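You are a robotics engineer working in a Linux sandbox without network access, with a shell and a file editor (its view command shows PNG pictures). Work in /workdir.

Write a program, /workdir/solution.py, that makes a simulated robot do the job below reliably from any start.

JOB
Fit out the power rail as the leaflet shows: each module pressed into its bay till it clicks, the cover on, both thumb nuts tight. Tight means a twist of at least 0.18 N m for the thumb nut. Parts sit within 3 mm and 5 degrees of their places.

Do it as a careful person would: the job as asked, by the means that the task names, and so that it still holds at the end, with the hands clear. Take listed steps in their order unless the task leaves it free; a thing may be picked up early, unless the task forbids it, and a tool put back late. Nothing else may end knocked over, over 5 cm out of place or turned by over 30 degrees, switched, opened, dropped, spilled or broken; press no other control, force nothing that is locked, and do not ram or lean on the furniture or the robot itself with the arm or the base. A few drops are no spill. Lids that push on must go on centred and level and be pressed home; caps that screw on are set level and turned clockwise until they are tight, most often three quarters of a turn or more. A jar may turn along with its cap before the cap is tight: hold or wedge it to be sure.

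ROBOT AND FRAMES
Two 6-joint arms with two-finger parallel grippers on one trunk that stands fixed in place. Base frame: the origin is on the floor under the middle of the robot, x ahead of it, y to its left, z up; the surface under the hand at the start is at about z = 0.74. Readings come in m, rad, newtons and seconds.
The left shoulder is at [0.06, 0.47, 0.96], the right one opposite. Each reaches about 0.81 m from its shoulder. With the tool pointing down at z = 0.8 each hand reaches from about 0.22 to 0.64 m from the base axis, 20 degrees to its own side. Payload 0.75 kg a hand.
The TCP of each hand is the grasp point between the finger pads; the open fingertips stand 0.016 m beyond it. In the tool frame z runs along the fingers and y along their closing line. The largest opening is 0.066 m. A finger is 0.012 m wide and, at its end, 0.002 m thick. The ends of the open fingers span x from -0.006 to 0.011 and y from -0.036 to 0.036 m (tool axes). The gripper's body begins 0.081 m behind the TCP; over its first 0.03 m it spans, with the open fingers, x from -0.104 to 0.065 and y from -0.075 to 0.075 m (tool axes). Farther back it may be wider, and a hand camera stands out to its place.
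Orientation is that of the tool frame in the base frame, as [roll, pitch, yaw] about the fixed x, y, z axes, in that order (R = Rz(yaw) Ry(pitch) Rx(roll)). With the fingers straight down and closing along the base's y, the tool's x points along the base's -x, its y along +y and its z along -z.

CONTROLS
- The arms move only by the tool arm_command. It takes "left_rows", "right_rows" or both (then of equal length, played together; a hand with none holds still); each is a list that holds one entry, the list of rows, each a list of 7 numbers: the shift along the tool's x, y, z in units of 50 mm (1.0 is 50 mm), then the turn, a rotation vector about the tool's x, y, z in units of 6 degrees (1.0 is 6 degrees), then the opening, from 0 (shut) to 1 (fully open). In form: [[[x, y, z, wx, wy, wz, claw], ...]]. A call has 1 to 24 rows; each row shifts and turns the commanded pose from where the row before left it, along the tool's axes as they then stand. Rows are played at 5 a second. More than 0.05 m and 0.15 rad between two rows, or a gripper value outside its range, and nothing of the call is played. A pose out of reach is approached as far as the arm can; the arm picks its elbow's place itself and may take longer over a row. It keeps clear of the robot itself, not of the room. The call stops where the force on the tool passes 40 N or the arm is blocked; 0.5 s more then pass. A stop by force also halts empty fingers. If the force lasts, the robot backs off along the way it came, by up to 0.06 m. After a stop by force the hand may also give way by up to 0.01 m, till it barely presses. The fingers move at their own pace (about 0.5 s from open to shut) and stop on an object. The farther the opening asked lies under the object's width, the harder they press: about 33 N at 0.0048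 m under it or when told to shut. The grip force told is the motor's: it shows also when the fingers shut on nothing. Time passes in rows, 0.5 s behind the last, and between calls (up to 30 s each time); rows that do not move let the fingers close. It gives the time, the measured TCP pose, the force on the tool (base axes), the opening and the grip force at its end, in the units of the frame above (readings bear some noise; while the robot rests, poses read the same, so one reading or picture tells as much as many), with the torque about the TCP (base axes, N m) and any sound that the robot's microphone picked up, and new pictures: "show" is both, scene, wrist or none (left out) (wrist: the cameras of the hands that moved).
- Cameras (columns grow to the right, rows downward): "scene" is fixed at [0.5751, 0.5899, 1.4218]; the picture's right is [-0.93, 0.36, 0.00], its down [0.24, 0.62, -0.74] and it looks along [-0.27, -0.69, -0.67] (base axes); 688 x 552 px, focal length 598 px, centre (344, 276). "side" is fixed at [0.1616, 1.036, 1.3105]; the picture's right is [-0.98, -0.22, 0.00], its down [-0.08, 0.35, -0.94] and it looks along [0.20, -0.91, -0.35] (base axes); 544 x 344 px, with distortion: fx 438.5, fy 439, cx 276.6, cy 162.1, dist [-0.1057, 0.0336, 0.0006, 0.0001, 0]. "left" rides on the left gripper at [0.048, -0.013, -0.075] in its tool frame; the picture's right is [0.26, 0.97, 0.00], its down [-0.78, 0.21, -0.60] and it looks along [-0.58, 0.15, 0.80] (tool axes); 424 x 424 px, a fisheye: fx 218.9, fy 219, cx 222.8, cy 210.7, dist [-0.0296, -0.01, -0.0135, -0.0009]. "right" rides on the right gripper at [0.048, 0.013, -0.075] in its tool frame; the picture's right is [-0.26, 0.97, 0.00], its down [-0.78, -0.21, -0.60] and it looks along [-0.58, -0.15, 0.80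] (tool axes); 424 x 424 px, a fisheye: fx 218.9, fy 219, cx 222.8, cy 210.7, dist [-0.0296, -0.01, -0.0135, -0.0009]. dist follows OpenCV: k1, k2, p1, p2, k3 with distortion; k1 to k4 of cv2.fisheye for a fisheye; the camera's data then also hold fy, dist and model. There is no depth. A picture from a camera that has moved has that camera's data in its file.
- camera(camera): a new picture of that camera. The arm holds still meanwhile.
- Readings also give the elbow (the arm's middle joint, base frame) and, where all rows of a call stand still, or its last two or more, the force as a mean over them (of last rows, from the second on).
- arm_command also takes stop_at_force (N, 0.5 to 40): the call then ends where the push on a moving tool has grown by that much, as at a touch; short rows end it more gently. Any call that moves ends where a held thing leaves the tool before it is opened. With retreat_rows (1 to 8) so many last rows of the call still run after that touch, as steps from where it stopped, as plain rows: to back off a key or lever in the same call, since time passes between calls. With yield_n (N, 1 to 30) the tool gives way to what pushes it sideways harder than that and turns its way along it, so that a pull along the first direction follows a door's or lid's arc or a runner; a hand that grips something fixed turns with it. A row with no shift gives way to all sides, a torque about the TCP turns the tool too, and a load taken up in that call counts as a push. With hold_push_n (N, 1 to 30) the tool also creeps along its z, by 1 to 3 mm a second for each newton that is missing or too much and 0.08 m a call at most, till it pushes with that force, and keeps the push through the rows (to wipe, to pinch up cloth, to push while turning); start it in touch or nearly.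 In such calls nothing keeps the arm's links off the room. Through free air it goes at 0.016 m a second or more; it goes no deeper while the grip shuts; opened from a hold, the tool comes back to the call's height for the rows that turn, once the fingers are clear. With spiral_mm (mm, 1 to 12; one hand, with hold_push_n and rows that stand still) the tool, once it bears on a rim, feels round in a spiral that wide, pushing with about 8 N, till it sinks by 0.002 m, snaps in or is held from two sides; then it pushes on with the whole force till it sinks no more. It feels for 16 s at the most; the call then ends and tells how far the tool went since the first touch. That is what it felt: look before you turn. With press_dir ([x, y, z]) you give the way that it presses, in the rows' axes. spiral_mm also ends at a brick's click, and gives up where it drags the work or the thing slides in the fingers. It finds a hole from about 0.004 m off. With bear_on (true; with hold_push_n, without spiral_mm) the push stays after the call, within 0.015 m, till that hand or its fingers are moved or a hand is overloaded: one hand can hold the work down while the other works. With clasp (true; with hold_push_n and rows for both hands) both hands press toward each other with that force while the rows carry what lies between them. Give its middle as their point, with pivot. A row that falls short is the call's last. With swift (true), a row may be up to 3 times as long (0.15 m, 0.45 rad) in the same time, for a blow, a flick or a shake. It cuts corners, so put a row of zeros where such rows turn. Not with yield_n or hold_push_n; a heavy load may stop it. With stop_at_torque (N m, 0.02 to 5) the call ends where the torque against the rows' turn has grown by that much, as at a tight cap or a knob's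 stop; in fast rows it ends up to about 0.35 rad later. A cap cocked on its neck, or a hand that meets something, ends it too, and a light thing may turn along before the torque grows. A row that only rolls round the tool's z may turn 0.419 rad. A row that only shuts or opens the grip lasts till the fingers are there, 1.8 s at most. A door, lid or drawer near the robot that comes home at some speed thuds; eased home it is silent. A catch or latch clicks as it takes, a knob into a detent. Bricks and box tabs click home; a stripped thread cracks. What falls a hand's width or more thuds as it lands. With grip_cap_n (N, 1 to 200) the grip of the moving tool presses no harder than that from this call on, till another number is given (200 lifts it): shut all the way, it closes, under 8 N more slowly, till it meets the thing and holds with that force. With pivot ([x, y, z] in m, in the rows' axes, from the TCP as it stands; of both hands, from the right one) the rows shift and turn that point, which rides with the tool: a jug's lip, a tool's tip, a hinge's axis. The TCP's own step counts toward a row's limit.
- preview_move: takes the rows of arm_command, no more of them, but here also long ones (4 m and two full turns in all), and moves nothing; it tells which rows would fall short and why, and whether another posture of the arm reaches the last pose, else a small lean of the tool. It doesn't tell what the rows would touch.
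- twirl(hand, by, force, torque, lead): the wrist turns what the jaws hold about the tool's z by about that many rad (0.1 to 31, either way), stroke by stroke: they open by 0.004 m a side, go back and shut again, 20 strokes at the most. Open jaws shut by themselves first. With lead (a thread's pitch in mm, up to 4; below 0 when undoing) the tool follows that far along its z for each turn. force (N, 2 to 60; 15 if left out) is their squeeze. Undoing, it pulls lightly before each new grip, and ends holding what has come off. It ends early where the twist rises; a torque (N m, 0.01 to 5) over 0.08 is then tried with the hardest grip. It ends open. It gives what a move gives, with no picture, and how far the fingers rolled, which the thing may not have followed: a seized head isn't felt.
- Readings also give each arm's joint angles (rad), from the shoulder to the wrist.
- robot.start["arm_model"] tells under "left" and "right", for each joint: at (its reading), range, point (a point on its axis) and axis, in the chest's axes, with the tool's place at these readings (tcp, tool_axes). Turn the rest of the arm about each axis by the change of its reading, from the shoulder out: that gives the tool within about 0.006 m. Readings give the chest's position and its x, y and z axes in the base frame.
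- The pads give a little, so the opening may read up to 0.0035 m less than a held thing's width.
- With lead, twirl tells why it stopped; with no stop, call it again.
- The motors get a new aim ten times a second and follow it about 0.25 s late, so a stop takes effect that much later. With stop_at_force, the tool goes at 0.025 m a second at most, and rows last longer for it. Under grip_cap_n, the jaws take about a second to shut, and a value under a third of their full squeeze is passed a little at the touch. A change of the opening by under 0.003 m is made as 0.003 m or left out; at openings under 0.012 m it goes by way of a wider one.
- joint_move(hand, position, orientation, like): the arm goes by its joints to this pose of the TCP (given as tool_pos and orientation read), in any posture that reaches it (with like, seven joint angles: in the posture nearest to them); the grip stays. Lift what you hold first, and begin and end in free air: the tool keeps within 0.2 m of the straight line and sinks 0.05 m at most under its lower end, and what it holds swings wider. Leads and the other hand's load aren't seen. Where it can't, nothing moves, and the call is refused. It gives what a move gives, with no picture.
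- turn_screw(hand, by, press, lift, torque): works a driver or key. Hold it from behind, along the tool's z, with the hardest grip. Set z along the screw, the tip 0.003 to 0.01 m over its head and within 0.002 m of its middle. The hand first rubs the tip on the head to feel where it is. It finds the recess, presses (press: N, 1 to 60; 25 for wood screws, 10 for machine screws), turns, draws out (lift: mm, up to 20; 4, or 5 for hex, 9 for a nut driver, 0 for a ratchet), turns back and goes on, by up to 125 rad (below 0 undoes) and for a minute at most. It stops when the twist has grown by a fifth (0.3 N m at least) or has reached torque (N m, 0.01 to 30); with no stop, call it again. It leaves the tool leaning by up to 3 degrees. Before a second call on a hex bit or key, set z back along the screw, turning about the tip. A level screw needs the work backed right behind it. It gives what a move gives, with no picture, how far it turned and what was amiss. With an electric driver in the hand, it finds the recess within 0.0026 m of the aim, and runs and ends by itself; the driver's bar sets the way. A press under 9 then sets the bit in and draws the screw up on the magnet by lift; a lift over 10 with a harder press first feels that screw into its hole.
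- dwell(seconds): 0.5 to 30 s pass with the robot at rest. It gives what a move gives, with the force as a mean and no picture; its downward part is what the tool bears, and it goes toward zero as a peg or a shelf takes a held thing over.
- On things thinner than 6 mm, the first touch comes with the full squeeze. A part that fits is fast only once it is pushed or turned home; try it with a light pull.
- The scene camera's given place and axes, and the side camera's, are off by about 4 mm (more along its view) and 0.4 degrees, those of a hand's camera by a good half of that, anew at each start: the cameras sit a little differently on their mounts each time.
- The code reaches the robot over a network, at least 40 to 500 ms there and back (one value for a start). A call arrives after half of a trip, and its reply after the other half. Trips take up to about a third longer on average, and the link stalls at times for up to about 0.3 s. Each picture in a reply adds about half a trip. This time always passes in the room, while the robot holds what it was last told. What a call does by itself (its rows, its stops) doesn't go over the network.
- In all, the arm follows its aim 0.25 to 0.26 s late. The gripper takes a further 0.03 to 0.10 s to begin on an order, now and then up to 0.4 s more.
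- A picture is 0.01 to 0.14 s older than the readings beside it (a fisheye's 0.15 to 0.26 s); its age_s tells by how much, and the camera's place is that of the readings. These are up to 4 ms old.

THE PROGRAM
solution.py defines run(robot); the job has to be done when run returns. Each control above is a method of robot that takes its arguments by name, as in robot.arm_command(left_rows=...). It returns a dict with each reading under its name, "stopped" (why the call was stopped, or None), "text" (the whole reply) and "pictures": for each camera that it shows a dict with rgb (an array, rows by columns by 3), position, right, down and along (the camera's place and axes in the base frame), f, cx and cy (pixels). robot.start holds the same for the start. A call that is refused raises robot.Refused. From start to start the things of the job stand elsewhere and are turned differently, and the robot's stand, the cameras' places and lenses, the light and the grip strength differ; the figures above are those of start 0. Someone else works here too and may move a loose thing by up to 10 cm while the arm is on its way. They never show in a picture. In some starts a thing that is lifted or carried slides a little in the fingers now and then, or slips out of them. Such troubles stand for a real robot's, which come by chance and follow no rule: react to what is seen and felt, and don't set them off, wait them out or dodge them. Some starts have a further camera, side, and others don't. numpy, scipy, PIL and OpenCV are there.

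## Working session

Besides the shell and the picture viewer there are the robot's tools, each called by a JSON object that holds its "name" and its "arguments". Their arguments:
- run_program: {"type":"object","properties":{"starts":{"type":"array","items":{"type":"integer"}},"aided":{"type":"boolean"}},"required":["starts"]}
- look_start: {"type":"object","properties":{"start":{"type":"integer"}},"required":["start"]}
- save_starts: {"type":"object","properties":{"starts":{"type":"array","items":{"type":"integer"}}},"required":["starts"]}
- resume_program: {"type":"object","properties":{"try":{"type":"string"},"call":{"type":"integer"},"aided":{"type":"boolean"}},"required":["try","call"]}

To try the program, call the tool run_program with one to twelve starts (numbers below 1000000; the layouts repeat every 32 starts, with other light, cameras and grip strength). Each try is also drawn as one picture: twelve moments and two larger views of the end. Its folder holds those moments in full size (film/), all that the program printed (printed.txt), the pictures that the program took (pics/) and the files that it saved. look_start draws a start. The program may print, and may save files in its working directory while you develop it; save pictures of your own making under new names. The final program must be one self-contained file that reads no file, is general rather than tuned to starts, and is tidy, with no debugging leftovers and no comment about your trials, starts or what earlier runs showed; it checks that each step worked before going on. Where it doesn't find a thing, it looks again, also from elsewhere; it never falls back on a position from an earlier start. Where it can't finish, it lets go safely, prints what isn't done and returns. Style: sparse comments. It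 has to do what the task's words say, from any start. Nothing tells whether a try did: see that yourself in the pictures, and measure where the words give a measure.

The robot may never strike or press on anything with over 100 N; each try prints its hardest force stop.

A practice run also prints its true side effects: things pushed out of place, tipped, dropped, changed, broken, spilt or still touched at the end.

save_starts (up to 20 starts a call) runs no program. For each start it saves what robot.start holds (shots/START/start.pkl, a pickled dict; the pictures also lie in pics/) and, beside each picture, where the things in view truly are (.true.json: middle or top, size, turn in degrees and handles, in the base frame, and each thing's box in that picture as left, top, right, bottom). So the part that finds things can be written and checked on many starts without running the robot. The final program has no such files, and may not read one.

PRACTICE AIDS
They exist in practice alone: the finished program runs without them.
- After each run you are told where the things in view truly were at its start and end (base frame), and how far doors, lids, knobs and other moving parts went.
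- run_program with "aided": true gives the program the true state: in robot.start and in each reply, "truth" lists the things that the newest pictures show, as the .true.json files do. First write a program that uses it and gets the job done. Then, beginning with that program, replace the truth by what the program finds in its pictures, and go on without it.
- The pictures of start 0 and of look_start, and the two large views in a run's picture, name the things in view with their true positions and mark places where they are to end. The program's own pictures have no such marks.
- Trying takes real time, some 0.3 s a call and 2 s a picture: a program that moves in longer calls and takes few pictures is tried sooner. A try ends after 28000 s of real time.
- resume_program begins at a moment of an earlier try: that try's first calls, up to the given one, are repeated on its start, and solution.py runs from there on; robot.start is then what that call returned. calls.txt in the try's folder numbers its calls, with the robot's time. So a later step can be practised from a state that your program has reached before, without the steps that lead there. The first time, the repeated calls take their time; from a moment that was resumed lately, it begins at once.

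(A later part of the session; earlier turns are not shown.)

```bash
cd /workdir && cat src/30_fit.py src/40_parts.py
```

```text
# ---------------------------------------------------------------- fitting shapes to pictures

class Shape:
    """Edges to look for and solids that block the view, given in mm and kept in m.

    An edge point holds its place, its direction, the way to its inner side and the colour step going inward."""

    def __init__(self, spacing):
        self.spacing = spacing
        self.edges = np.zeros((0, 4, 3))
        self.boxes = []
        self.barrels = []

    def add(self, points, along, inward, cue):
        rows = np.stack(np.broadcast_arrays(points * MM, along, inward, cue), 1)
        self.edges = np.concatenate([self.edges, rows])

    def line(self, a, b, inward=Z, cue=ANY, trim=1.0):
        a, b = np.array(a, float), np.array(b, float)
        length = norm(b - a) - 2 * trim
        count = max(1, int(length / self.spacing))
        self.add(a + np.outer(trim + (np.arange(count) + 0.5) / count * length, unit(b - a)), unit(b - a), inward, cue)

    def rectangle(self, centre, half_u, half_v, cue=ANY, trim=1.0, v=Y):
        centre = np.array(centre, float)
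        for k in SIDES:
            self.line(centre + k * half_v * v - half_u * X, centre + k * half_v * v + half_u * X, -k * v, cue, trim)
            self.line(centre + k * half_u * X - half_v * v, centre + k * half_u * X + half_v * v, -k * X, cue, trim)

    def circle(self, centre, radius, cue=ANY, count=12):
        out = spin(Z, np.arange(count) * 2 * math.pi / count)[..., 0]
        self.add(centre + radius * out, np.cross(Z, out), -out, cue)

    def box(self, corner, opposite):
        self.boxes.append(np.sort([corner, opposite], 0) * MM)

    def barrel(self, foot, radius, height):
        self.barrels.append((np.array(foot) * MM, radius * MM, height * MM))

    def joined(self, *others):
        """This shape together with others, each given with its place."""
        whole = Shape(self.spacing)
        for shape, at in ((self, np.zeros(3)), *others):
            whole.edges = np.concatenate([whole.edges, shape.edges + np.outer([1, 0, 0, 0], at)])
            whole.boxes += [box + at for box in shape.boxes]
            whole.barrels += [(foot + at, radius, height) for foot, radius, height in shape.barrels]
        return whole

    def solids(self):
        """The corner points of each solid."""
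        ring = spin(Z, np.arange(12) * math.pi / 6)[..., 0]
        return ([np.array(list(itertools.product(*box.T))) for box in self.boxes]
                + [np.vstack([foot + ring * radius, foot + ring * radius + Z * height])
                   for foot, radius, height in self.barrels])

    def outline(self, eye):
        """All edge points, with the flanks of the round pieces as seen from the eye."""
        rows = [self.edges]
        for foot, radius, height in self.barrels:
            to = (eye - foot)[:2]
            half = math.acos(min(1, radius / (norm(to) + 1e-9)))
            for out in spin(Z, math.atan2(to[1], to[0]) + half * np.array(SIDES))[..., 0]:
                rows.append([[foot + out * radius + Z * z, Z, -out, ANY] for z in np.arange(1.5 * MM, height - MM, 2 * MM)])
        return np.concatenate(rows)

    def hides(self, points, eye, margin):
        """Which of the points this shape hides from the eye, all in its own frame."""
        start, ray = (np.moveaxis(v, -1, 0).astype(np.float32, order="C")
                      for v in np.broadcast_arrays(points, eye - points + 1e-9))
        pace, hidden = 1 / ray, np.zeros(ray.shape[1:], bool)

        def span(axis, low, high):
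            a, b = (float(low - margin) - start[axis]) * pace[axis], (float(high + margin) - start[axis]) * pace[axis]
            return np.minimum(a, b), np.maximum(a, b)

        def overlap(*spans):
            near, far = 0, 1
            for a, b in spans:
                near, far = np.maximum(near, a), np.minimum(far, b)
            return near < far

        for low, high in self.boxes:
            hidden |= overlap(*(span(axis, low[axis], high[axis]) for axis in range(3)))
        for foot, radius, height in self.barrels:
            x, y, square = start[0] - foot[0], start[1] - foot[1], ray[0] ** 2 + ray[1] ** 2
            middle = -(x * ray[0] + y * ray[1]) / square
            half = np.sqrt(np.maximum(middle ** 2 - (x ** 2 + y ** 2 - (radius + margin) ** 2) / square, 0))
            hidden |= overlap((middle - half, middle + half), span(2, foot[2], foot[2] + height))
        return hidden


class Fit:
    """A pose, the share of the edge points that agree with it, their number and the information they give.

    Weakest is that share among the edges of the direction that agrees least."""

    def __init__(self, T, score=0.0, count=0, info=np.zeros((6, 6)), weakest=0.0):
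        self.T, self.score, self.count, self.info, self.weakest = T, score, count, info, weakest
        self.evidence = (score - 0.4) * count if score > 0.4 else score - 0.4


def surest(fits):
    return max(fits, key=lambda fit: fit.evidence)


def refine(pictures, shape, T, slack, others=(), reaches=(6, 4, 3, 3, 2, 2, 1.5), expected=None):
    """Moves T till the shape's edges lie on those of the pictures. Slack is how far it may be from the expected pose."""
    stiff = np.diag(1 / np.square(slack))
    expected = T if expected is None else expected
    for k, reach in enumerate(reaches):
        if k % 3 == 0:
            seen = [(picture, edges) for picture in pictures if len(edges := picture.visible(shape, T, others))]
        if not seen:
            return Fit(T)
        rows = [picture.equations(edges, T, reach) for picture, edges in seen]
        J, distance, trust = (np.concatenate(part) for part in zip(*rows))
        step, drift = np.zeros(6), offset(T, expected)
        for _ in range(4):
            weight = trust / (1 + ((distance - J @ step) / (0.3 * reach)) ** 2) ** 2 / (0.5 + 0.15 * reach) ** 2
            info = (J.T * weight) @ J
            step = np.linalg.solve(info + stiff, (J.T * weight) @ distance - stiff @ drift)
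        T = nudged(T, step)
    agree = trust * np.exp(-0.5 * ((distance - J @ step) / 0.6) ** 2)
    shares = np.concatenate([picture.shares(edges, T) for picture, edges in seen])
    normals = np.concatenate([picture.trace(edges, T)[1] for picture, edges in seen])
    ways = (spin(Z, np.arange(6) * math.pi / 6)[:, :2, 0] @ normals.T) ** 4 * shares
    return Fit(T, shares @ agree / (shares.sum() + 4), shares.sum(), info, (ways @ agree / (ways.sum(1) + 1)).min())


def search(pictures, shape, guesses, scatter, others=(), spreads=(4, 3, 2), finalists=6, slack=None, expected=None):
    """The best fit near any of many guessed poses. Scatter is how far the nearest guess may be off."""
    edges = shape.edges if expected is None else pictures[0].visible(shape, expected, others)
    edges = edges[random.permutation(len(edges))[:130]]
    if len(edges) == 0:
        return Fit(guesses[0])
    for k, spread in enumerate(spreads):
        if k:
            parents = guesses[random.integers(0, random.integers(1, min(len(guesses), 240) + 1, 1500))]
            guesses = np.concatenate([guesses[:60], nudged(parents, random.normal(size=(1500, 6)) * scatter / k)])
        batches = np.array_split(guesses, len(guesses) // 1000 + 1)
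        match, count = sum(np.hstack([p.rate(shape, edges, batch, spread) for batch in batches]) for p in pictures)
        guesses = guesses[np.argsort(-match / (count + 0.5 * count.max() + 1))]
    fits = []
    while len(guesses) and len(fits) < finalists:
        fits.append(refine(pictures, shape, guesses[0], 4 * scatter if slack is None else slack, others, expected=expected))
        guesses = guesses[norm(offset(guesses, guesses[0]) / scatter) > 2.5]
    return surest(fits)


def refit(picture, shape, T, doubt, others=()):
    """Fits a shape that is within about the doubt of T."""
    guesses = nudged(T, random.normal(size=(1500, 6)) * doubt)
    found = search([picture], shape, guesses, np.minimum(0.6 * doubt, leeway(1.2, 2)), others, (3, 2), 4, doubt, T)
    return surest([found, refine([picture], shape, T, doubt, others)])


# ---------------------------------------------------------------- the kit
# Each part has its origin in the middle of its underside, x along the rail to the right and y to the back.

ORDER = ("red", "white", "white", "blue")
BAYS = (-76.5, -25.5, 25.5, 76.5)
STUDS = (-124.0, 124.0)
FLOOR, RIM, BLOCK, STUD_TOP = 8.0, 34.0, 46.0, 63.0
LATCH = 9.5
TIGHT = 0.18
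SHOULDER, MODULE_TOP, COVER_TOP, NUT_TOP = 37.4, 46.0, 8.0, 16.0
BOARD_AT, COVER_AT = np.array([0, -60, 0]) * MM, np.array([0, -118, 12]) * MM
BOARD_TOP = 0.75
LEAFLET_SLOPE = np.array([0, math.cos(60 * DEG), math.sin(60 * DEG)])


def rail_shape():
    shape = Shape(4)
    shape.rectangle((0, 0, RIM), 142, 29, trim=7)
    shape.rectangle((0, -29, 17), 100, 6.6, DARK, v=Z)
    for k in SIDES:
        shape.box((-142, k * 22.9, 0), (142, k * 29, RIM))
        shape.box((k * 99.4, -29, 0), (k * 142, 29, RIM))
        shape.box((k * 108.5, -21.8, RIM), (k * 139.5, 21.8, BLOCK))
        shape.rectangle((k * 124, 0, BLOCK), 15.5, 21.8, trim=3)
        shape.barrel((k * 124, 0, BLOCK), 3, STUD_TOP - BLOCK)
    for x in BAYS:
        shape.box((x + 22.9, -29, 0), (x + 28.1, 29, RIM))
        shape.line((x - 22, -22.9, RIM), (x + 22, -22.9, RIM), Y, DARK)
        shape.line((x - 4, 25.9, RIM), (x + 4, 25.9, RIM), -Y, DARK, 0)
        for k in SIDES:
            shape.line((x + k * 22.9, -22, RIM), (x + k * 22.9, 22, RIM), -k * X, DARK)
            shape.line((x + k * 4, 22.9, RIM), (x + k * 22.9, 22.9, RIM), -Y, DARK)
            shape.line((x + k * 3.7, 23, RIM), (x + k * 3.7, 26, RIM), -k * X, DARK)
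            for y in (-11, 0, 11):
                shape.line((x - 10, y + k * 1.7, 8.4), (x + 10, y + k * 1.7, 8.4), -k * Y, WARM)
    return shape


def cover_shape():
    shape = Shape(5)
    shape.rectangle((0, 0, 0), 142, 29, DARK, 7)
    shape.rectangle((0, 0, COVER_TOP), 142, 29, trim=7)
    for k in SIDES:
        shape.box((-142, k * 20.15, 0), (142, k * 29, COVER_TOP))
        shape.box((k * 96.65, -29, 0), (k * 142, 29, COVER_TOP))
        shape.circle((k * 124, 0, COVER_TOP), 3.5)
    for x in BAYS:
        shape.box((x + 20.15, -29, 0), (x + 30.85, 29, COVER_TOP))
        shape.rectangle((x, 0, 0), 20.15, 20.15, LIGHT, 2)
        shape.rectangle((x, 0, COVER_TOP), 20.15, 20.15, trim=2)
    return shape


def closed_shape():
    """The rail with its modules and its cover."""
    shape, top = Shape(4), BLOCK + COVER_TOP
    shape.box((-142, -29, 0), (142, 29, RIM))
    shape.box((-139.5, -22, RIM), (139.5, 22, BLOCK))
    shape.box((-142, -29, BLOCK + 0.5), (142, 29, top))
    shape.rectangle((0, -29, 17), 100, 6.6, DARK, v=Z)
    shape.rectangle((0, 0, BLOCK + 0.5), 142, 29, trim=7)
    shape.rectangle((0, 0, top), 142, 29, trim=7)
    for x, colour in zip(BAYS, ORDER):
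        shape.rectangle((x, 0, top + 0.8), 19.65, 19.65, X if colour == "red" else Z, 2)
    for x in STUDS:
        shape.barrel((x, 0, top), 3, STUD_TOP - top - 0.5)
    return shape


def board_shape():
    shape = Shape(9)
    shape.rectangle((0, 0, 0), 305.5, 100.7, -WARM, 4)
    return shape


def leaflet_shape():
    """The origin is the middle of its lower edge."""
    shape = Shape(14)
    shape.rectangle(150 * LEAFLET_SLOPE, 210, 150, Z, 8, LEAFLET_SLOPE)
    for length in range(20, 300, 40):
        shape.box((-208, length * LEAFLET_SLOPE[1] + 2, -8), (208, 190, length * LEAFLET_SLOPE[2]))
    return shape


def module_shape(colour):
    """A module without its rib."""
    shape = Shape(3.5)
    shape.box((-22.5, -22.5, 0), (22.5, 22.5, SHOULDER))
    shape.box((-19.4, -19.4, SHOULDER), (19.4, 19.4, MODULE_TOP - 0.9))
    for half, low, high in ((22.5, 0.8, SHOULDER), (19.4, SHOULDER, MODULE_TOP)):
        shape.rectangle((0, 0, high), half, half, trim=2)
        for i, k in itertools.product(SIDES, SIDES):
            shape.line((i * half, k * half, low), (i * half, k * half, high), X)
    shape.rectangle((0, 0, 0.8), 22.5, 22.5, trim=2)
    if colour == "red":
        shape.rectangle((0, 0, MODULE_TOP + 0.45), 9.5, 13.5, -X)
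    for k in SIDES:
        if colour == "white":
            shape.circle((k * 9.5, 0, MODULE_TOP - 0.9), 2.4, DARK, 10)
        if colour == "blue":
            shape.rectangle((0, k * 8, MODULE_TOP + 0.4), 6.7, 3, -Z, 0)
    return shape


def rib_shape():
    shape = Shape(1.2)
    shape.box((-3.1, 22.5, 0), (3.1, 25, 22))
    shape.box((-22.5, -22.5, 0), (22.5, 22.5, SHOULDER))
    shape.rectangle((0, 25, 11), 3.1, 11, trim=0.3, v=Z)
    shape.rectangle((0, 22.5, 11), 3.1, 11, trim=0.3, v=Z)
    return shape


def boss_shape():
    shape = Shape(2)
    shape.barrel((0, 0, 0), 8, 4)
    for z in (0, 4):
        shape.circle((0, 0, z), 8, count=24)
    return shape


def nut_shape():
    shape = Shape(2)
    for radius, low, high in ((8, 0, 4), (13, 4, NUT_TOP)):
        shape.barrel((0, 0, low), radius, high - low)
        shape.circle((0, 0, low), radius, count=3 * radius)
    shape.circle((0, 0, NUT_TOP), 13, count=39)
    for z in (0, NUT_TOP):
        shape.circle((0, 0, z), 3.15, DARK, 14)
    return shape


RAIL, COVER, CLOSED, BOARD, LEAFLET = rail_shape(), cover_shape(), closed_shape(), board_shape(), leaflet_shape()
RIB, BOSS, NUT = rib_shape(), boss_shape(), nut_shape()
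MODULES = {colour: module_shape(colour) for colour in ORDER}
KIT = RAIL.joined((COVER, COVER_AT), (BOARD, BOARD_AT))


# ---------------------------------------------------------------- the hand

def taper(near, far, steps, across=3):
    """Points on a solid between two cross-sections, each (x from, x to, y from, y to, z) in mm."""
    points = []
    for x0, x1, y0, y1, z in np.linspace(near, far, steps):
        points += itertools.product(np.linspace(x0, x1, across), (y0, y1), [z])
    return np.array(points) * MM


PAD = np.array([3, 0, 9]) * MM
NIP = np.array([3, 0, 13]) * MM
TIP = np.array([3, 0, 17]) * MM
HEEL = np.array([8.25, 0, 17]) * MM
WIDEST = 66 * MM
BLADE = taper((-2, 8.5, 0, 2, 17), (-21, 19, 5, 24.5, -37), 8)
KNUCKLE = taper((-21, 23, 5, 26, -36), (-26, 30, 6, 26, -66), 3)
BODY = [taper((-30, 30, -76, 76, -68), (-30, 30, -76, 76, -102), 2),
        taper((-30, 30, -35, 35, -68), (-30, 30, -35, 35, -102), 2),
        taper((38, 65, -30, 30, -62), (38, 65, -30, 30, -95), 2),
        taper((38, 65, -10, 10, -62), (38, 65, -10, 10, -95), 2),
        taper((-112, -30, -23, 23, -82), (-112, -30, -23, 23, -135), 2, 5),
        taper((-35, 35, -35, 35, -130), (-35, 35, -35, 35, -235), 4)]


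def both_fingers(points, gap):
    return [(points + Y * gap / 2) * [1, k, 1] for k in SIDES]


def finger_shape(gap):
    shape = Shape(2)
    for k in SIDES:
        y = gap / 2 / MM
        shape.line((-1.9, k * (y + 0.2), 15.6), (-23.6, k * (y + 6.1), -44.4), X, DARK)
        shape.line((8, k * (y + 2.1), 17.6), (15.7, k * (y + 17), -19.4), -X, DARK)
        shape.line((0, k * (y + 0.2), 17.2), (7, k * (y + 0.2), 17.2), -Z, DARK, 0.4)
    return shape
```

```bash
cd /workdir && cat src/50_arm.py src/60_terrain.py
```

```text
# ---------------------------------------------------------------- moving an arm

class Arm:
    """One arm. The poses it takes and tells are true ones: the errors of its readings are taken out."""

    STRETCH = 0.597
    STIFFNESS = np.array([500, 295, 450, 200, 190, 100])
    STILL = np.array([0.5, 0.5, 0.8, 2.5, 2.0, 3.0]) * 1e-3

    def __init__(self, robot, side):
        self.robot, self.side = robot, side
        self.outward = 1 if side == "left" else -1
        self.chain = Chain(robot.start, side)
        self.reply = robot.start
        self.command = self.reading()
        self.claw = min(self.gap / WIDEST, 1.0)
        self.errors = np.zeros(6)
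        self.mount = inv(self.command) @ Picture(robot.start["pictures"][side]).T
        # How far each joint rests from its aim after moving up and after moving down its range.
        self.lag = np.array([[-2.5, -6, -8, -4, 1, -3], [2.5, 36, 2, 3, 8, 4]]) * 1e-3
        self.load = self.grip = None

    def reading(self):
        axes = Rotation.from_euler("xyz", self.reply[self.side + "_orientation"]).as_matrix()
        return pose(self.reply[self.side + "_tool_pos"], axes)

    @property
    def T(self):
        return self.chain.forward(self.chain.inverse(self.reading()) + self.errors)

    @property
    def gap(self):
        return self.reply[self.side + "_finger_gap"]

    @property
    def force(self):
        return np.array(self.reply.get(self.side + "_mean force", self.reply[self.side + "_contact_force"]))

    @property
    def twist(self):
        return self.reply[self.side + "_torque"][2]

    def angles(self, T):
        return self.chain.inverse(T) - self.errors

    def strain(self, T):
        """Zero for a comfortable pose, infinite for one that is out of reach."""
        q = self.angles(T)
        stretch = norm(self.chain.wrist(T))
        margin = np.minimum(q - self.chain.limits[0], self.chain.limits[1] - q).min(-1)
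        ahead = self.chain.wrist(T)[..., 0]
        possible = (stretch < self.STRETCH - 0.004) & (stretch > 0.27) & (margin > 0.04) & (q[..., 4] > 0.3) & (ahead > 0.1)
        effort = ((np.maximum(stretch - 0.56, 0) / 0.04) ** 2 + (stretch > 0.585) + np.maximum(0.33 - stretch, 0) / 0.06
                  + np.maximum(0.6 - q[..., 4], 0) + np.maximum(0.25 - margin, 0))
        return np.where(possible, effort, np.inf)

    def within_reach(self, T):
        wrist = self.chain.wrist(T)
        spare = np.sqrt(np.maximum(self.STRETCH ** 2 - wrist[..., 2] ** 2, 0)) - norm(wrist[..., :2])
        return shifted(T, unit(wrist * [1, 1, 0]) * np.minimum(spare, 0)[..., None])

    def lag_scale(self, T):
        """The shoulder's friction grows with the arm's overhang."""
        scale = np.ones((2, 6))
        scale[1, 1] = norm((place(T) - self.chain.shoulder)[:2]) / 0.6
        return scale

    def send(self, aims, rest=1, **options):
        """Plays commanded poses as they are. Tells whether the call ran to its end."""
        rows = []
        for aim in aims:
            distance, angle = apart(aim, self.command)
            count = max(1, math.ceil(distance / 0.048), math.ceil(angle / 0.145))
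            for point in between(self.command, aim, np.arange(1, count + 1) / count):
                step = inv(self.command) @ point
                rows.append([*(place(step) / 0.05).tolist(), *(rotvec(step) / (6 * DEG)).tolist(), self.claw])
                self.command = point
        rows += [[0.0] * 6 + [self.claw]] * rest
        self.heard = ""
        for first in range(0, len(rows), 24):
            self.reply = self.robot.arm_command(**{self.side + "_rows": [rows[first:first + 24]]}, **options)
            self.heard += self.reply["text"]
            if self.reply["stopped"]:
                self.command = self.reading()
            if self.load and self.gap < 8 * MM:
                part, self.load = self.load, None
                part.T = self.T @ self.grip
                raise Trouble(f"the {part.name} slipped out")
            if self.reply["stopped"]:
                return False
        return True

    def follow(self, path, free=True, **options):
        """Goes through true poses, aiming past each by the joints' friction."""
        q, lag = self.chain.inverse(self.reading()), self.lag * self.lag_scale(self.T)
        aim = np.clip(self.chain.inverse(self.command), q - lag.max(0), q - lag.min(0))
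        began, falling, aims = q, np.zeros(6, int), []
        for T in self.within_reach(np.reshape(path, (-1, 4, 4))):
            goal = self.angles(T)
            moves = np.abs(goal - q) > self.STILL
            falling = np.where(moves, goal < q, falling)
            aim = np.where(moves, goal - np.choose(falling, self.lag * self.lag_scale(T)), aim)
            q = np.where(moves, goal, q)
            aims.append(self.chain.forward(aim))
        if not self.send(aims, **options):
            return False
        if free:
            rests = self.chain.inverse(self.reading()) - aim
            surprise = (rests - np.choose(falling, self.lag * self.lag_scale(self.T))) * (np.abs(q - began) > 2 * self.STILL)
            note("      surprise", self.side[0], surprise * 1e3, falling, self.lag * 1e3)  # DEV
            self.learn(surprise, falling)
        return True

    def learn(self, surprise, falling):
        """Where the joints rest elsewhere than was thought, the commanded pose has drifted or their friction differs."""
        lost = np.abs(surprise).max() > 0.045
        self.command = self.chain.forward(self.chain.inverse(self.command) + surprise * (1 if lost else 0.4))
        if not lost:
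            self.lag += 0.15 * surprise * np.where(falling == [[0], [1]], 1, -1)

    def line(self, A, B, step=12 * MM):
        distance, angle = apart(A, B)
        count = max(1, math.ceil(distance / step), math.ceil(angle / 0.12))
        return between(A, B, np.arange(1, count + 1) / count)

    def through(self, marks, step):
        marks = [self.T, *marks]
        return np.concatenate([self.line(a, b, step) for a, b in zip(marks, marks[1:])])

    def sweep(self, A, B):
        """From A to B by the joints, never lower than the straight line."""
        a, b = self.chain.inverse(A), self.chain.inverse(B)
        count = max(1, math.ceil(np.abs(b - a).max() / 0.12), math.ceil(apart(A, B)[0] / 0.035))
        shares = np.arange(1, count + 1) / count
        path = self.chain.forward(a + np.outer(shares, b - a))
        path[:, 2, 3] = np.maximum(path[:, 2, 3], A[2, 3] + shares * (B[2, 3] - A[2, 3]))
        return self.within_reach(path)

    def go(self, T, step=12 * MM, **options):
        return self.follow(self.line(self.T, T, step), **options)

    def settle(self, T, tolerance=0.7 * MM, tries=3):
        """Corrects the last millimetres. The wrist moves in jerks, so it is left alone where it can be."""
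        for _ in range(tries):
            miss = offset(T, self.T)
            if norm(miss[3:]) > 0.6 * DEG:
                self.go(T)
            elif norm(miss[:3]) > tolerance:
                q = self.chain.inverse(self.T)
                J = self.chain.jacobian(q)[:3, :3]
                q[:3] += J.T @ np.linalg.solve(J @ J.T + 0.08 ** 2 * np.eye(3), miss[:3])
                self.follow(self.chain.forward(q))

    def bear(self, path, force, point, **options):
        """Goes through poses in touch with something, aiming past them so that the joints' springs
        exert a force at a point of the tool. The shoulder keeps bearing down throughout."""
        path = self.within_reach(np.reshape(path, (-1, 4, 4)))
        q, falling, aims = self.chain.inverse(self.reading()), None, []
        for T, load in zip(path, np.broadcast_to(force, (len(path), 3))):
            goal = self.angles(T)
            torques = self.chain.jacobian(goal).T @ np.concatenate([load, np.cross(T[:3, :3] @ point, load)])
            moves = np.abs(goal - q) > 2 * self.STILL
            falling = np.where(moves, goal < q, torques < 0 if falling is None else falling) & (np.arange(6) != 1)
            q = np.where(moves, goal, q)
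            aims.append(self.chain.forward(goal + torques / self.STIFFNESS - np.choose(falling, self.lag * self.lag_scale(T))))
        return self.send(aims, **options)

    def open(self, gap):
        self.claw = float(np.clip(gap / WIDEST, 0, 1))
        self.send([], rest=3)

    def shoot(self):
        """A new picture, with its true place and with the fingers masked."""
        picture = Picture(self.robot.camera(camera=self.side)["pictures"][self.side])
        picture.angles, picture.tool = self.chain.inverse(self.reading()), self.T
        picture.T = picture.tool @ self.mount
        for solid in both_fingers(BLADE, self.gap) + both_fingers(KNUCKLE, self.gap):
            picture.blank(apply(picture.tool, solid))
        picture.mask[370:] = 0
        return picture

    def find_mount(self):
        """Finds where the camera really sits from where it sees the open fingers."""
        picture = Picture(self.robot.camera(camera=self.side)["pictures"][self.side])
        picture.T = self.mount
        guesses = nudged(np.eye(4), random.normal(size=(1500, 6)) * leeway(2.5, 0.15))
        fit = search([picture], finger_shape(self.gap), guesses, leeway(1, 0.05), finalists=3)
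        if fit.score > 0.5:
            self.mount = inv(fit.T) @ self.mount


# ---------------------------------------------------------------- things and the room between them

class Thing:
    """Its seat is its pose on the rail, once it is there."""

    def __init__(self, name, shape, T):
        self.name, self.shape, self.T, self.seat = name, shape, T, None


class Terrain:
    """A height map of the table with what stands on it. Beyond the given reach to each side, other people's things may stand."""

    CELL = 2 * MM
    CORNER = np.array([0.0, -0.8])
    SIZE = (500, 800)

    def __init__(self, board, leaflet, things, reach):
        cells = np.stack(np.meshgrid(*(np.arange(n) for n in self.SIZE), [0], indexing="ij"), -1)[:, :, 0]
        points = cells * self.CELL + [*self.CORNER, 0]
        along, back, _ = np.moveaxis(apply(inv(board), points), -1, 0)
        height = np.where(back < -0.175, -0.02, 0.01 * ((np.abs(along) < 0.31) & (np.abs(back) < 0.105)))
        height = np.where((np.abs(np.abs(along) - 0.1) < 0.006) & (np.abs(back + 0.058) < 0.035), 0.022, height)
        beyond = np.maximum(reach[0] - along, along - reach[1])
        height = np.where(beyond > 0, np.where(beyond > 0.065, 0.12, 0.03), height)
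        along, back, _ = np.moveaxis(apply(inv(level(leaflet)), points), -1, 0)
        height = np.where((np.abs(along) < 0.218) & (back > -0.008), np.minimum(0.026 + 1.75 * back, 0.28), height)
        self.height = np.float32(board[2, 3] - 0.01 + height)
        for thing in things:
            for solid in thing.shape.solids():
                corners = apply(thing.T, solid)
                patch = np.zeros(self.SIZE, np.uint8)
                cv2.fillConvexPoly(patch, cv2.convexHull(self.cells(corners)[:, ::-1]), 1)
                self.height = np.maximum(self.height, patch * np.float32(corners[:, 2].max()))
        self.grown = {}

    def cells(self, points):
        cells = np.round((points[..., :2] - self.CORNER) / self.CELL).astype(np.int32)
        return np.clip(cells, 0, np.array(self.SIZE, np.int32) - 1)

    def top(self, points, margin):
        """The highest level within the margin of each point; with a margin below zero, the lowest."""
        radius = round(margin / self.CELL)
        if radius not in self.grown:
            disc = cv2.getStructuringElement(cv2.MORPH_ELLIPSE, (2 * abs(radius) + 1,) * 2)
            self.grown[radius] = (cv2.dilate if radius > 0 else cv2.erode)(self.height, disc)
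        cells = self.cells(points)
        return self.grown[radius][cells[..., 0], cells[..., 1]]

    def headroom(self, points, margin):
        return (points[..., 2] - self.top(points, margin)).min(-1)

    def clears(self, tools, gap, aside=0.0, above=0.0):
        """Whether the hand at each pose stays clear, with so much more to spare sideways and below."""
        blades = np.vstack(both_fingers(BLADE, gap))
        body = np.vstack(both_fingers(KNUCKLE, gap) + BODY)
        return ((self.headroom(apply(tools, blades), 2 * MM + aside) > 1.5 * MM + above)
                & (self.headroom(apply(tools, body), 6 * MM + aside) > 4 * MM + above))

    def open_between(self, eyes, target, keep_off):
        along = np.linspace(0, 1, 30)[:, None]
        near = target + unit(eyes - target) * keep_off
        return self.headroom(near[:, None] + along * (eyes - near)[:, None], 2 * MM) > 0
```

```bash
cd /workdir && cat src/65_sight.py src/70_bench.py
```

```text
# ---------------------------------------------------------------- the loose parts

FACES = rot(np.array([0 * X, X, -X, Y, -Y, 2 * X]) * math.pi / 2)
QUARTERS = spin(Z, np.arange(4) * math.pi / 2)
HALF_TURN = pose(axes=QUARTERS[2])


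class Part(Thing):
    """Width is what the jaws span, middle the point between them. Turns are those that leave its looks the same.

    Travel is how far above its home it is already guided by the rail."""

    faintest = 0.36
    turns = np.array([0, 180]) * DEG
    doubt = leeway(3, 3)
    play = leeway((1.5, 0.5, 1.5), (0.4, 0.8, 0.4))
    slide = leeway((4, 0.5, 4), (0.4, 7, 0.4))

    def __init__(self, name, shape, width, middle):
        super().__init__(name, shape, None)
        self.width, self.middle, self.opening = width * MM, np.array(middle) * MM, (width + 11) * MM

    @property
    def centre(self):
        return apply(self.T, self.middle)

    @property
    def upright(self):
        return self.T is None or self.T[2, 2] > 0.7

    def poses(self, centres, axes):
        return pose(centres - axes @ self.middle, axes)

    def update(self, T):
        """Takes a new pose; of those that look alike, the one nearest to the old."""
        turns = T @ pose(axes=spin(Z, self.turns))
        self.T = turns[apart(turns, self.T)[1].argmin()]

    def weigh_sides(self, picture, others):
        pass

    def plausible(self, fit, contrast):
        return fit.score > 0.55

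    def at_rest(self, T):
        """A part that lies nearly flat on a face lies quite flat."""
        up = T[2, :3]
        return turned(T, T[:3, :3] @ np.cross(self.flat(up), up), apply(T, self.middle))

    def flat(self, up):
        return np.round(up) * (np.abs(up).max() > math.cos(5 * DEG))

    def squared(self, grip):
        """The jaws centre a part and set it square to themselves."""
        closing = grip[1, :3]
        grip = turned(grip, grip[:3, :3] @ np.cross(self.across(closing), closing), apply(grip, self.middle))
        return shifted(grip, -Y * apply(grip, self.middle)[1])

    def across(self, closing):
        return np.round(closing)


class SmallPart(Part):
    """Found by its tint, and may lie on any face. Reversed, it looks the same but for a mark: a rib or a boss.

    The tally is the evidence that the mark is on the side it is thought to be on."""

    tally = 0.0

    def update(self, T):
        old = self.T
        super().update(T)
        self.tally *= apart(self.T, old)[1] < 25 * DEG

    def weigh_sides(self, picture, others):
        """Adds what a picture tells of the mark's side, and reverses the part's frame if that is the other one."""
        self.tally += self.mark(picture, self.T, others) - self.mark(picture, self.T @ self.reverse, others)
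        if self.tally < 0:
            self.T, self.tally = self.T @ self.reverse, -self.tally

    def tinted(self, picture):
        return (np.log(picture.rgb + 10) @ np.float32(self.tint).T).min(-1)

    def peaks(self, pictures, board, height, terrain, others):
        """Free places at this height whose colour stands out like the part's, the clearest first."""
        cell = 4 * MM
        grid = np.stack(np.meshgrid(np.arange(-0.46, 0.46, cell), np.arange(-0.2, 0.24, cell), [0.0]), -1)[:, :, 0]
        points = apply(board, grid) * [1, 1, 0] + Z * height
        free = terrain.top(points, 0.25 * self.width) < height + 15 * MM
        size = self.width / cell
        layers = [np.full(free.shape, np.nan)]
        for picture in pictures:
            tint = sample(self.tinted(picture), picture.project(points))
            shown = picture.shows(points) & (norm(points - place(picture.T)) < 0.42)
            for other in others:
                shown &= ~other.shape.hides(apply(inv(other.T), points), apply(inv(other.T), place(picture.T)), MM)
            if shown.any():
                tint = np.uint8(np.clip((tint - np.median(tint[shown])) * 60 + 128, 0, 255))
                around = cv2.medianBlur(np.where(shown, tint, np.uint8(128)), 2 * int(1.1 * size) + 1)
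                layers.append(np.where(shown, (tint.astype(np.float32) - around) / 60, np.nan))
        response = np.nansum(np.clip(layers, -0.2, 0.7), 0) / (np.isfinite(layers).sum(0) + 0.5)
        response = cv2.GaussianBlur(np.float32(response), (0, 0), 0.25 * size)
        crest = (response >= cv2.dilate(response, np.ones((2 * int(0.5 * size) + 1,) * 2))) & (response > 0.04) & free
        return points[crest][np.argsort(-response[crest])]

    def contrast(self, pictures, T):
        """How much the part's colour stands out where it is thought to be."""
        ring = spin(Z, np.arange(16) * math.pi / 8)[..., 0] * self.width
        centre, contrasts = apply(T, self.middle), []
        for picture in pictures:
            across = np.cross(ring, unit(centre - place(picture.T)))
            inner, outer = centre + 0.35 * across, centre + 1.3 * self.width * unit(across)
            tint = self.tinted(picture)
            inner, outer = (sample(tint, picture.project(p))[picture.shows(p)] for p in (inner, outer))
            if len(inner) > 5 and len(outer) > 3:
                contrasts.append(np.percentile(inner, 70) - np.median(outer))
        return np.median(contrasts) if contrasts else 0.0

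    def locate(self, pictures, centre, others):
        """The part's pose, if its middle is within about a centimetre of the given place."""
        count, fits = 3000, []
        for faces in (FACES[:1], FACES[1:]):
            axes = rot(random.normal(size=(count, 3)) * [0.17, 0.17, 0]) @ spin(Z, random.uniform(0, 2 * math.pi, count))
            guesses = self.poses(centre + random.normal(size=(count, 3)) * 0.13 * self.width, axes @ random.choice(faces, count))
            fits.append(search(pictures, self.shape, guesses, leeway(1.5, 0.2 / self.width), others, finalists=4))
        rivals = self.poses(apply(surest(fits).T, self.middle), surest(fits).T[:3, :3] @ self.lookalikes)
        return surest(fits + [refine(pictures, self.shape, T, leeway(4, 8), others, (4, 3, 2, 1.5)) for T in rivals])

    def alike(self, T):
        """All poses in which it would do as well as in the given one."""
        return T[..., None, :, :] @ pose(axes=spin(Z, self.free_turns))


class Module(SmallPart):
    TINTS = {"red": [(1, -1, 0)], "blue": [(-1, 0, 1)], "white": np.eye(3)}
    travel = 22 * MM
    reverse = HALF_TURN
    lookalikes = (QUARTERS[:2, None] @ FACES).reshape(-1, 3, 3).swapaxes(1, 2)
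    free_turns = np.zeros(1)
    rest_turns = np.arange(0, 360, 15) * DEG
    sides = FACES[[1, 3, 4]]

    def __init__(self, colour):
        super().__init__(colour + " module", MODULES[colour], 45, (0, 0, 23))
        self.colour, self.tint = colour, self.TINTS[colour]

    def plausible(self, fit, contrast):
        return fit.score > 0.48 + 0.07 * (contrast < 0.03) and fit.weakest > 0.33

    def mark(self, picture, T, others):
        """Above zero where the back face shows a rib, below zero where it is plain."""
        eye = apply(inv(T), place(picture.T)) - np.array([0, 22.5, 11]) * MM
        marks = []
        for x in (0, -11 * MM, 11 * MM):
            at = T @ pose(X * x)
            edges = picture.visible(RIB, at, others)
            if len(edges) < 20 or eye[1] < 0.3 * norm(eye):
                return 0.0
            marks.append(picture.steps(*picture.trace(edges, at), edges[:, 3], 1.0)[1].mean())
        note("   rib", np.array(marks), norm(eye) * 1e3, unit(eye))  # DEV
        return np.clip((marks[0] - min(marks[1:]) - 0.21) / 0.12, -1, 2) * eye[1] / norm(eye) * (0.15 / norm(eye)) ** 2

    def grasps(self):
        """Poses of the tool in the part's frame, and what each costs. The fingers stay above or beside the rib."""
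        widest = 70 if self.upright else 180
        quarters, leans = (v.ravel() for v in np.meshgrid(range(4), np.arange(-widest, widest + 1, 10) * DEG))
        axes = tool_axes(quarters * math.pi / 2, leans)
        points = np.where((np.abs(leans) < 125 * DEG)[:, None], np.outer(35 - 3.5 * (quarters % 2), Z),
                          24 * Z - 14 * QUARTERS[quarters, :, 0] * np.sign(leans)[:, None])
        price = 0.3 * np.sin(leans) ** 2
        if not self.upright:
            ends = (spin(Z, np.arange(0, 360, 15) * DEG)[:, None] @ FACES[1:3]).reshape(-1, 3, 3)
            axes, points = np.concatenate([axes, ends]), np.concatenate([points, 23 * Z - 6 * ends[..., 2]])
            price = np.append(price, np.ones(len(ends)))
        return pose(points * MM - axes @ PAD, axes), price


class Nut(SmallPart):
    tint = [(0, 1, -1), (3.1, -2, -1)]
    travel = 12 * MM
    reverse = pose(Z * 20 * MM, FACES[5])
    lookalikes = FACES[[0, 5]]
    turns = np.arange(0, 360, 2) * DEG
    free_turns = np.arange(0, 360, 10) * DEG
    rest_turns = np.zeros(1)
    sides = FACES[3:4]

    def __init__(self):
        super().__init__("thumb nut", NUT, 26, (0, 0, 10))

    def plausible(self, fit, contrast):
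        return fit.score > 0.42 and fit.weakest + 0.4 * min(contrast, 0.9) > 0.6

    def mark(self, picture, T, others):
        """Above zero where the underside shows a boss, below zero where it is plain."""
        eye = apply(inv(T), place(picture.T))
        edges = picture.visible(BOSS, T, others)
        if len(edges) < 20 or -eye[2] < 0.35 * norm(eye):
            return 0.0
        seen = picture.steps(*picture.trace(edges, T), edges[:, 3], 1.5)[1].mean()
        note("   boss", seen, norm(eye) * 1e3, unit(eye))  # DEV
        return np.clip((seen - 0.55) / 0.15, -1, 1) * (0.15 / norm(eye)) ** 2 * (norm(eye) < 0.22)

    def flat(self, up):
        return unit(up * [1, 1, 0]) if abs(up[2]) < 0.15 else np.round(up) * (abs(up[2]) > math.cos(9 * DEG))

    def across(self, closing):
        return unit(closing * [1, 1, 0])

    def grasps(self):
        leans = np.arange(-172.5, 181, 7.5) * DEG
        axes = tool_axes(0 * leans, leans)
        return pose(np.outer(8.4 + 2.2 * np.cos(leans), Z * MM) - axes @ NIP, axes), 0.3 * np.sin(leans) ** 2 + 0.4 * (leans > 40 * DEG)


class Cover(Part):
    """It is held by an end piece, with one finger in the outer window."""

    travel = 6 * MM
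    doubt = leeway((3, 3, 2), (0.6, 0.6, 1.2))
    play = leeway((1.5, 0.8, 1.5), (0.8, 1.5, 0.6))
    slide = leeway((4, 1, 4), (2, 7, 2))

    def __init__(self):
        super().__init__("cover", COVER, 45.35, (-119.3, 0, 4))

    def flat(self, up):
        return Z * (up[2] > math.cos(1.2 * DEG))

    def peaks(self, pictures, board, height, terrain, others):
        """It is large enough to be looked for from the board's middle."""
        return [place(board) * [1, 1, 0] + Z * height]

    def contrast(self, pictures, T):
        return 1.0

    def locate(self, pictures, centre, others):
        """The cover's pose, if it lies roughly along the rail within about a decimetre of the given place."""
        guesses = nudged(pose(centre, QUARTERS[3]), random.normal(size=(40000, 6)) * leeway((60, 80, 8), (3, 3, 12)))
        return search(pictures, self.shape, guesses, leeway(3, 1.2), others, (6, 4, 3, 2))

    def grasps(self):
        leans = np.tile(np.arange(0, 51, 5), 2) * DEG
        headings = np.repeat([90, -90], len(leans) // 2) * DEG
        axes = tool_axes(headings, leans)
        across = np.sin(headings) * (4.5 * np.tan(leans) - 5.25 * np.cos(leans))
        return pose(self.middle * X + (np.outer(across, Y) + 1.5 * Z) * MM - axes @ HEEL, axes), leans ** 2


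# ---------------------------------------------------------------- the bench

class Bench:
    """The two arms and what they know of the table."""

    # Views of an arm's half of the board: how far out and back, then distance, heading and lean.
    ROUND = ((0.08, 0.03, 0.2, 0, 35), (0.22, 0.03, 0.25, -70, 20), (0.25, -0.05, 0.25, -20, 0), (0.25, 0.06, 0.25, 35, 25))

    def __init__(self, robot):
        self.arms = [Arm(robot, side) for side in ("left", "right")]
        self.rail = self.leaflet = self.board = None
        self.cover, self.parts = Cover(), []
        self.setbacks, self.misses = 0, []

    def whim(self, size=None):
        """Noise that grows with the setbacks of a step, so that the same choice is not made over and over."""
        return random.normal(size=size) * 0.3 * np.clip(self.setbacks - 1, 0, 3)

    def distrust(self, tools):
        """What it costs to grasp much as in a grasp that has missed."""
        gaps = [apart(tools, miss) for miss in self.misses]
        return np.abs(self.whim(tools.shape[-3])) + 2 * sum((distance < 20 * MM) & (angle < 12 * DEG) for distance, angle in gaps)

    def things(self, *without):
        held = [arm.load for arm in self.arms]
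        return [thing for thing in (self.rail, self.cover, self.leaflet, *self.parts)
                if thing.T is not None and thing not in without and thing not in held]

    def terrain(self, *without):
        along = [-0.33, 0.33] + [apply(inv(self.board), part.centre)[0] for part in self.parts if part.T is not None]
        return Terrain(self.board, self.leaflet.T, self.things(*without), (min(along) - 0.055, max(along) + 0.055))

    def move_rail(self, T):
        self.rail.T = level(T)
        for thing in (self.cover, *self.parts):
            if thing.seat is not None:
                thing.T = self.rail.T @ thing.seat

    def travel(self, arm, goal):
        """Goes to a pose over everything, as low as is safe. An empty hand allows for parts that have been moved."""
        terrain, here, goal = self.terrain(), arm.T, arm.within_reach(goal)
        if not arm.load and apart(here, goal)[0] > 0.06:
            terrain.height = np.maximum(terrain.height, np.float32(BOARD_TOP + MODULE_TOP * MM))
        gap = max(arm.gap, arm.claw * WIDEST)
        for lift in np.arange(0, 0.3, 0.012):
            height = min(here[2, 3], goal[2, 3]) + lift
            up, over = (arm.within_reach(shifted(T, Z * max(height - T[2, 3], 0))) for T in (here, goal))
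            path = arm.sweep(up, over)
            check = np.concatenate([[up], path, nudged(path[:-1], offset(path[1:], path[:-1]) / 2)])
            clear = terrain.clears(check, gap, 12 * MM, 12 * MM).all()
            if clear and arm.load:
                corners = apply(check @ arm.grip, np.vstack(arm.load.shape.solids()))
                clear = terrain.headroom(corners, 20 * MM).min() > 14 * MM
            if clear:
                break
        else:
            raise Trouble(f"the {arm.side} hand has no clear way")
        rise = [*arm.line(here, up, 25 * MM), up] if apart(here, up)[0] > MM else []
        sink = [over, *arm.line(over, goal, 18 * MM)] if apart(over, goal)[0] > MM else []
        if not arm.follow([*rise, *path, *sink]) or apart(arm.T, goal)[0] > 25 * MM:
            raise Trouble(f"the {arm.side} hand was stopped on its way")

    def park(self, arm):
        rest = pose([0.30, 0.40 * arm.outward, 0.97], tool_axes(0, 0))
        if apart(arm.T, rest)[0] > 0.03:
            self.travel(arm, rest)

    def take_turn(self, arm):
        """Gets the other arm out of the way."""
        self.park(self.other(arm))

    def other(self, arm):
        return self.arms[arm is self.arms[0]]

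    def nearest_arm(self, point):
        return min(self.arms, key=lambda arm: norm(point - arm.chain.shoulder))

    def view(self, arm, target, distance, heading, lean, without=()):
        """A picture of the target from about this distance and way, or None where the hand cannot get there."""
        headings, leans, distances = np.meshgrid(np.arange(-180, 180, 10) * DEG, np.arange(-20, 66, 7.5) * DEG,
                                                 distance * np.array([1, 1.25, 1.6]))
        headings, leans, distances = headings.ravel(), leans.ravel(), distances.ravel()
        axes = tool_axes(headings, leans)
        eyes = target - axes @ unit(Z - 0.12 * X) * distances[:, None]
        tools = pose(eyes - axes @ place(arm.mount), axes)
        terrain = self.terrain()
        cost = (0.3 * arm.strain(tools) + 1 - np.cos(headings - heading - self.whim()) + 2 * (leans - lean) ** 2
                + 0.5 * (distances / distance - 1))
        cost[~terrain.clears(tools, WIDEST, 12 * MM, 15 * MM)] = np.inf
        cost[~self.terrain(*without).open_between(eyes, target, 15 * MM)] = np.inf
        if not np.isfinite(cost.min()):
            return None
        self.take_turn(arm)
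        self.travel(arm, tools[cost.argmin()])
        return arm.shoot()

    def round_views(self):
        return [(arm, apply(self.board, [-arm.outward * out, back, 0.05]), distance, arm.outward * heading * DEG, lean * DEG)
                for arm in self.arms[::-1] for out, back, distance, heading, lean in self.ROUND]

    # ------------------------------------------------------------ the first look round

    def first_sight(self, arm):
        """Finds the kit in a picture, with the arm's errors still unknown."""
        for y, lean in ((0.17, 30), (0.2, 42), (0.14, 18)):
            arm.follow(arm.sweep(arm.T, pose([0.36, y * arm.outward, 0.99], tool_axes(0, lean * DEG))))
            picture = arm.shoot()
            count = 30000
            kits = pose(random.normal(size=(count, 3)) * [0.06, 0.075, 0.003] + [0.56, -0.03, BOARD_TOP],
                        spin(Z, random.normal(size=count) * 0.06 - math.pi / 2))
            if self.rail:
                kits = nudged(self.rail.T, random.normal(size=(count, 6)) * [0.02, 0.02, 0.003, 0, 0, 0.03])
            tools = arm.chain.forward(picture.angles + random.normal(size=(count, 6)) * [0.6, 0.6, 1, 2.5, 2, 2.5] * DEG)
            fit = search([picture], KIT, picture.tool @ inv(tools) @ kits, leeway(3, 1), spreads=(6, 4, 3, 2), finalists=10)
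            if fit.score > 0.45 and fit.count > 200:
                return picture, fit
        raise Trouble("the rail is not in sight")

    def calibrate(self, sights):
        """Finds the joints' errors and the kit's place that explain all sights of the kit."""
        arm, picture, fit = sights[0]
        kit = shifted(level(fit.T), Z * (BOARD_TOP - fit.T[2, 3]))
        slack = np.concatenate([[0.1, 0.1, 2 * MM, 0.002, 0.002, 0.3]] + [leeway(1e3 * 2.5 * DEG, 2.5)] * 2)
        weights = []
        for _, picture, fit in sights:
            spread = np.linalg.inv(fit.info + 1e-3 * np.eye(6)) + np.diag(leeway(0.7, 0.2) ** 2)
            weights.append(np.linalg.cholesky(np.linalg.inv(spread)).T)

        def misfit(x):
            errors = dict(zip(self.arms, x[6:].reshape(2, 6)))
            rows = [x / slack]
            for (arm, picture, fit), weight in zip(sights, weights):
                camera = arm.chain.forward(picture.angles + errors[arm]) @ arm.mount
                rows.append(weight @ offset(picture.T @ inv(camera) @ nudged(kit, x[:6]), fit.T))
            return np.concatenate(rows)

        x = least_squares(misfit, np.zeros(18), x_scale=slack, loss="soft_l1", f_scale=2).x
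        for arm, errors in zip(self.arms, x[6:].reshape(2, 6)):
            arm.errors = errors
        kit = nudged(kit, x[:6])
        self.rail, self.board = Thing("rail", RAIL, kit), kit @ pose(BOARD_AT)
        self.cover.T = kit @ pose(COVER_AT)

    def find_leaflet(self, sights):
        """Where it is not seen, it is taken to stand right behind the board."""
        for _, picture, fit in sights:
            picture.T, fit.T = self.rail.T @ inv(fit.T) @ picture.T, self.rail.T
        count = 4000
        guesses = self.board @ pose(random.uniform(-1, 1, (count, 3)) * [0.13, 0.06, 0] + [0, 0.17, -0.002],
                                    spin(Z, random.uniform(-0.25, 0.25, count)))
        fit = search([sight[1] for sight in sights[:2]], LEAFLET, guesses, leeway((5, 5, 1), (0.5, 0.2, 1)))
        self.leaflet = Thing("leaflet", LEAFLET, fit.T if fit.score > 0.3 else self.board @ pose(0.115 * Y))

    def survey(self):
        sights = []
        for arm in self.arms:
            arm.open(WIDEST)
            arm.find_mount()
        for arm in self.arms:
            sights.append((arm, *self.first_sight(arm)))
            self.calibrate(sights)
        self.find_leaflet(sights)
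        for arm, *way in self.round_views():
            picture = self.view(arm, *way, [self.rail])
            fit = picture and self.find_kit(picture, 2.0 / sum(sight[0] is arm for sight in sights))
            note("kit", arm.side, fit and fit.score, fit and fit.count)  # DEV
            if fit and fit.score > 0.5:
                sights.append((arm, picture, fit))
                self.calibrate(sights)
        self.find_leaflet(sights)
        pictures = [picture for _, picture, _ in sights]
        self.parts = [*(Module(colour) for colour in sorted(ORDER)), Nut(), Nut()]
        for part in self.parts:
            self.discover(part, pictures)

    def find_kit(self, picture, doubt):
        """Fits the kit to a picture from a camera that may be so many degrees off."""
        errors = nudged(picture.tool, random.normal(size=(3000, 6)) * leeway(1.5 * doubt, doubt))
        return search([picture], KIT, errors @ inv(picture.tool) @ self.rail.T, leeway(1.5, 0.6), finalists=4)

    def discover(self, part, pictures, heights=(0.0,), refuted=()):
        """Looks for a part anywhere in the pictures but at the refuted places. Tells whether it was found."""
        others, terrain, best = self.things(part), self.terrain(part), (0.0, None)
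        taken = [*refuted, *(other.centre for other in others if other in self.parts)]
        peaks = [part.peaks(pictures, self.board, BOARD_TOP + part.middle[2] + height, terrain, others)[:4] for height in heights]
        for centre in itertools.chain(*itertools.zip_longest(*peaks)):
            near = centre is not None and sorted((p for p in pictures if p.shows(centre)), key=lambda p: norm(place(p.T) - centre))
            if not near or best[0] > 0.75:
                continue
            fit = part.locate(near[:3], centre, others)
            contrast = part.contrast(near[:3], fit.T)
            note(part.name, "candidate", centre * 1e3, len(near), fit.score, fit.weakest, fit.count, contrast, show(fit.T, part))  # DEV
            centre = apply(fit.T, part.middle)
            merit = 0.5 * (fit.score + fit.weakest) + 0.4 * min(contrast, 0.9)
            free = terrain.headroom(centre[None], 0) > -12 * MM and all(norm(centre - at) > 15 * MM for at in taken)
            if free and merit > max(best[0], part.faintest):
                best = merit, fit.T
        part.T, part.tally = best[1], 0.0
        for picture in pictures if best[0] else ():
            part.weigh_sides(picture, others)
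        return best[0] > 0
```

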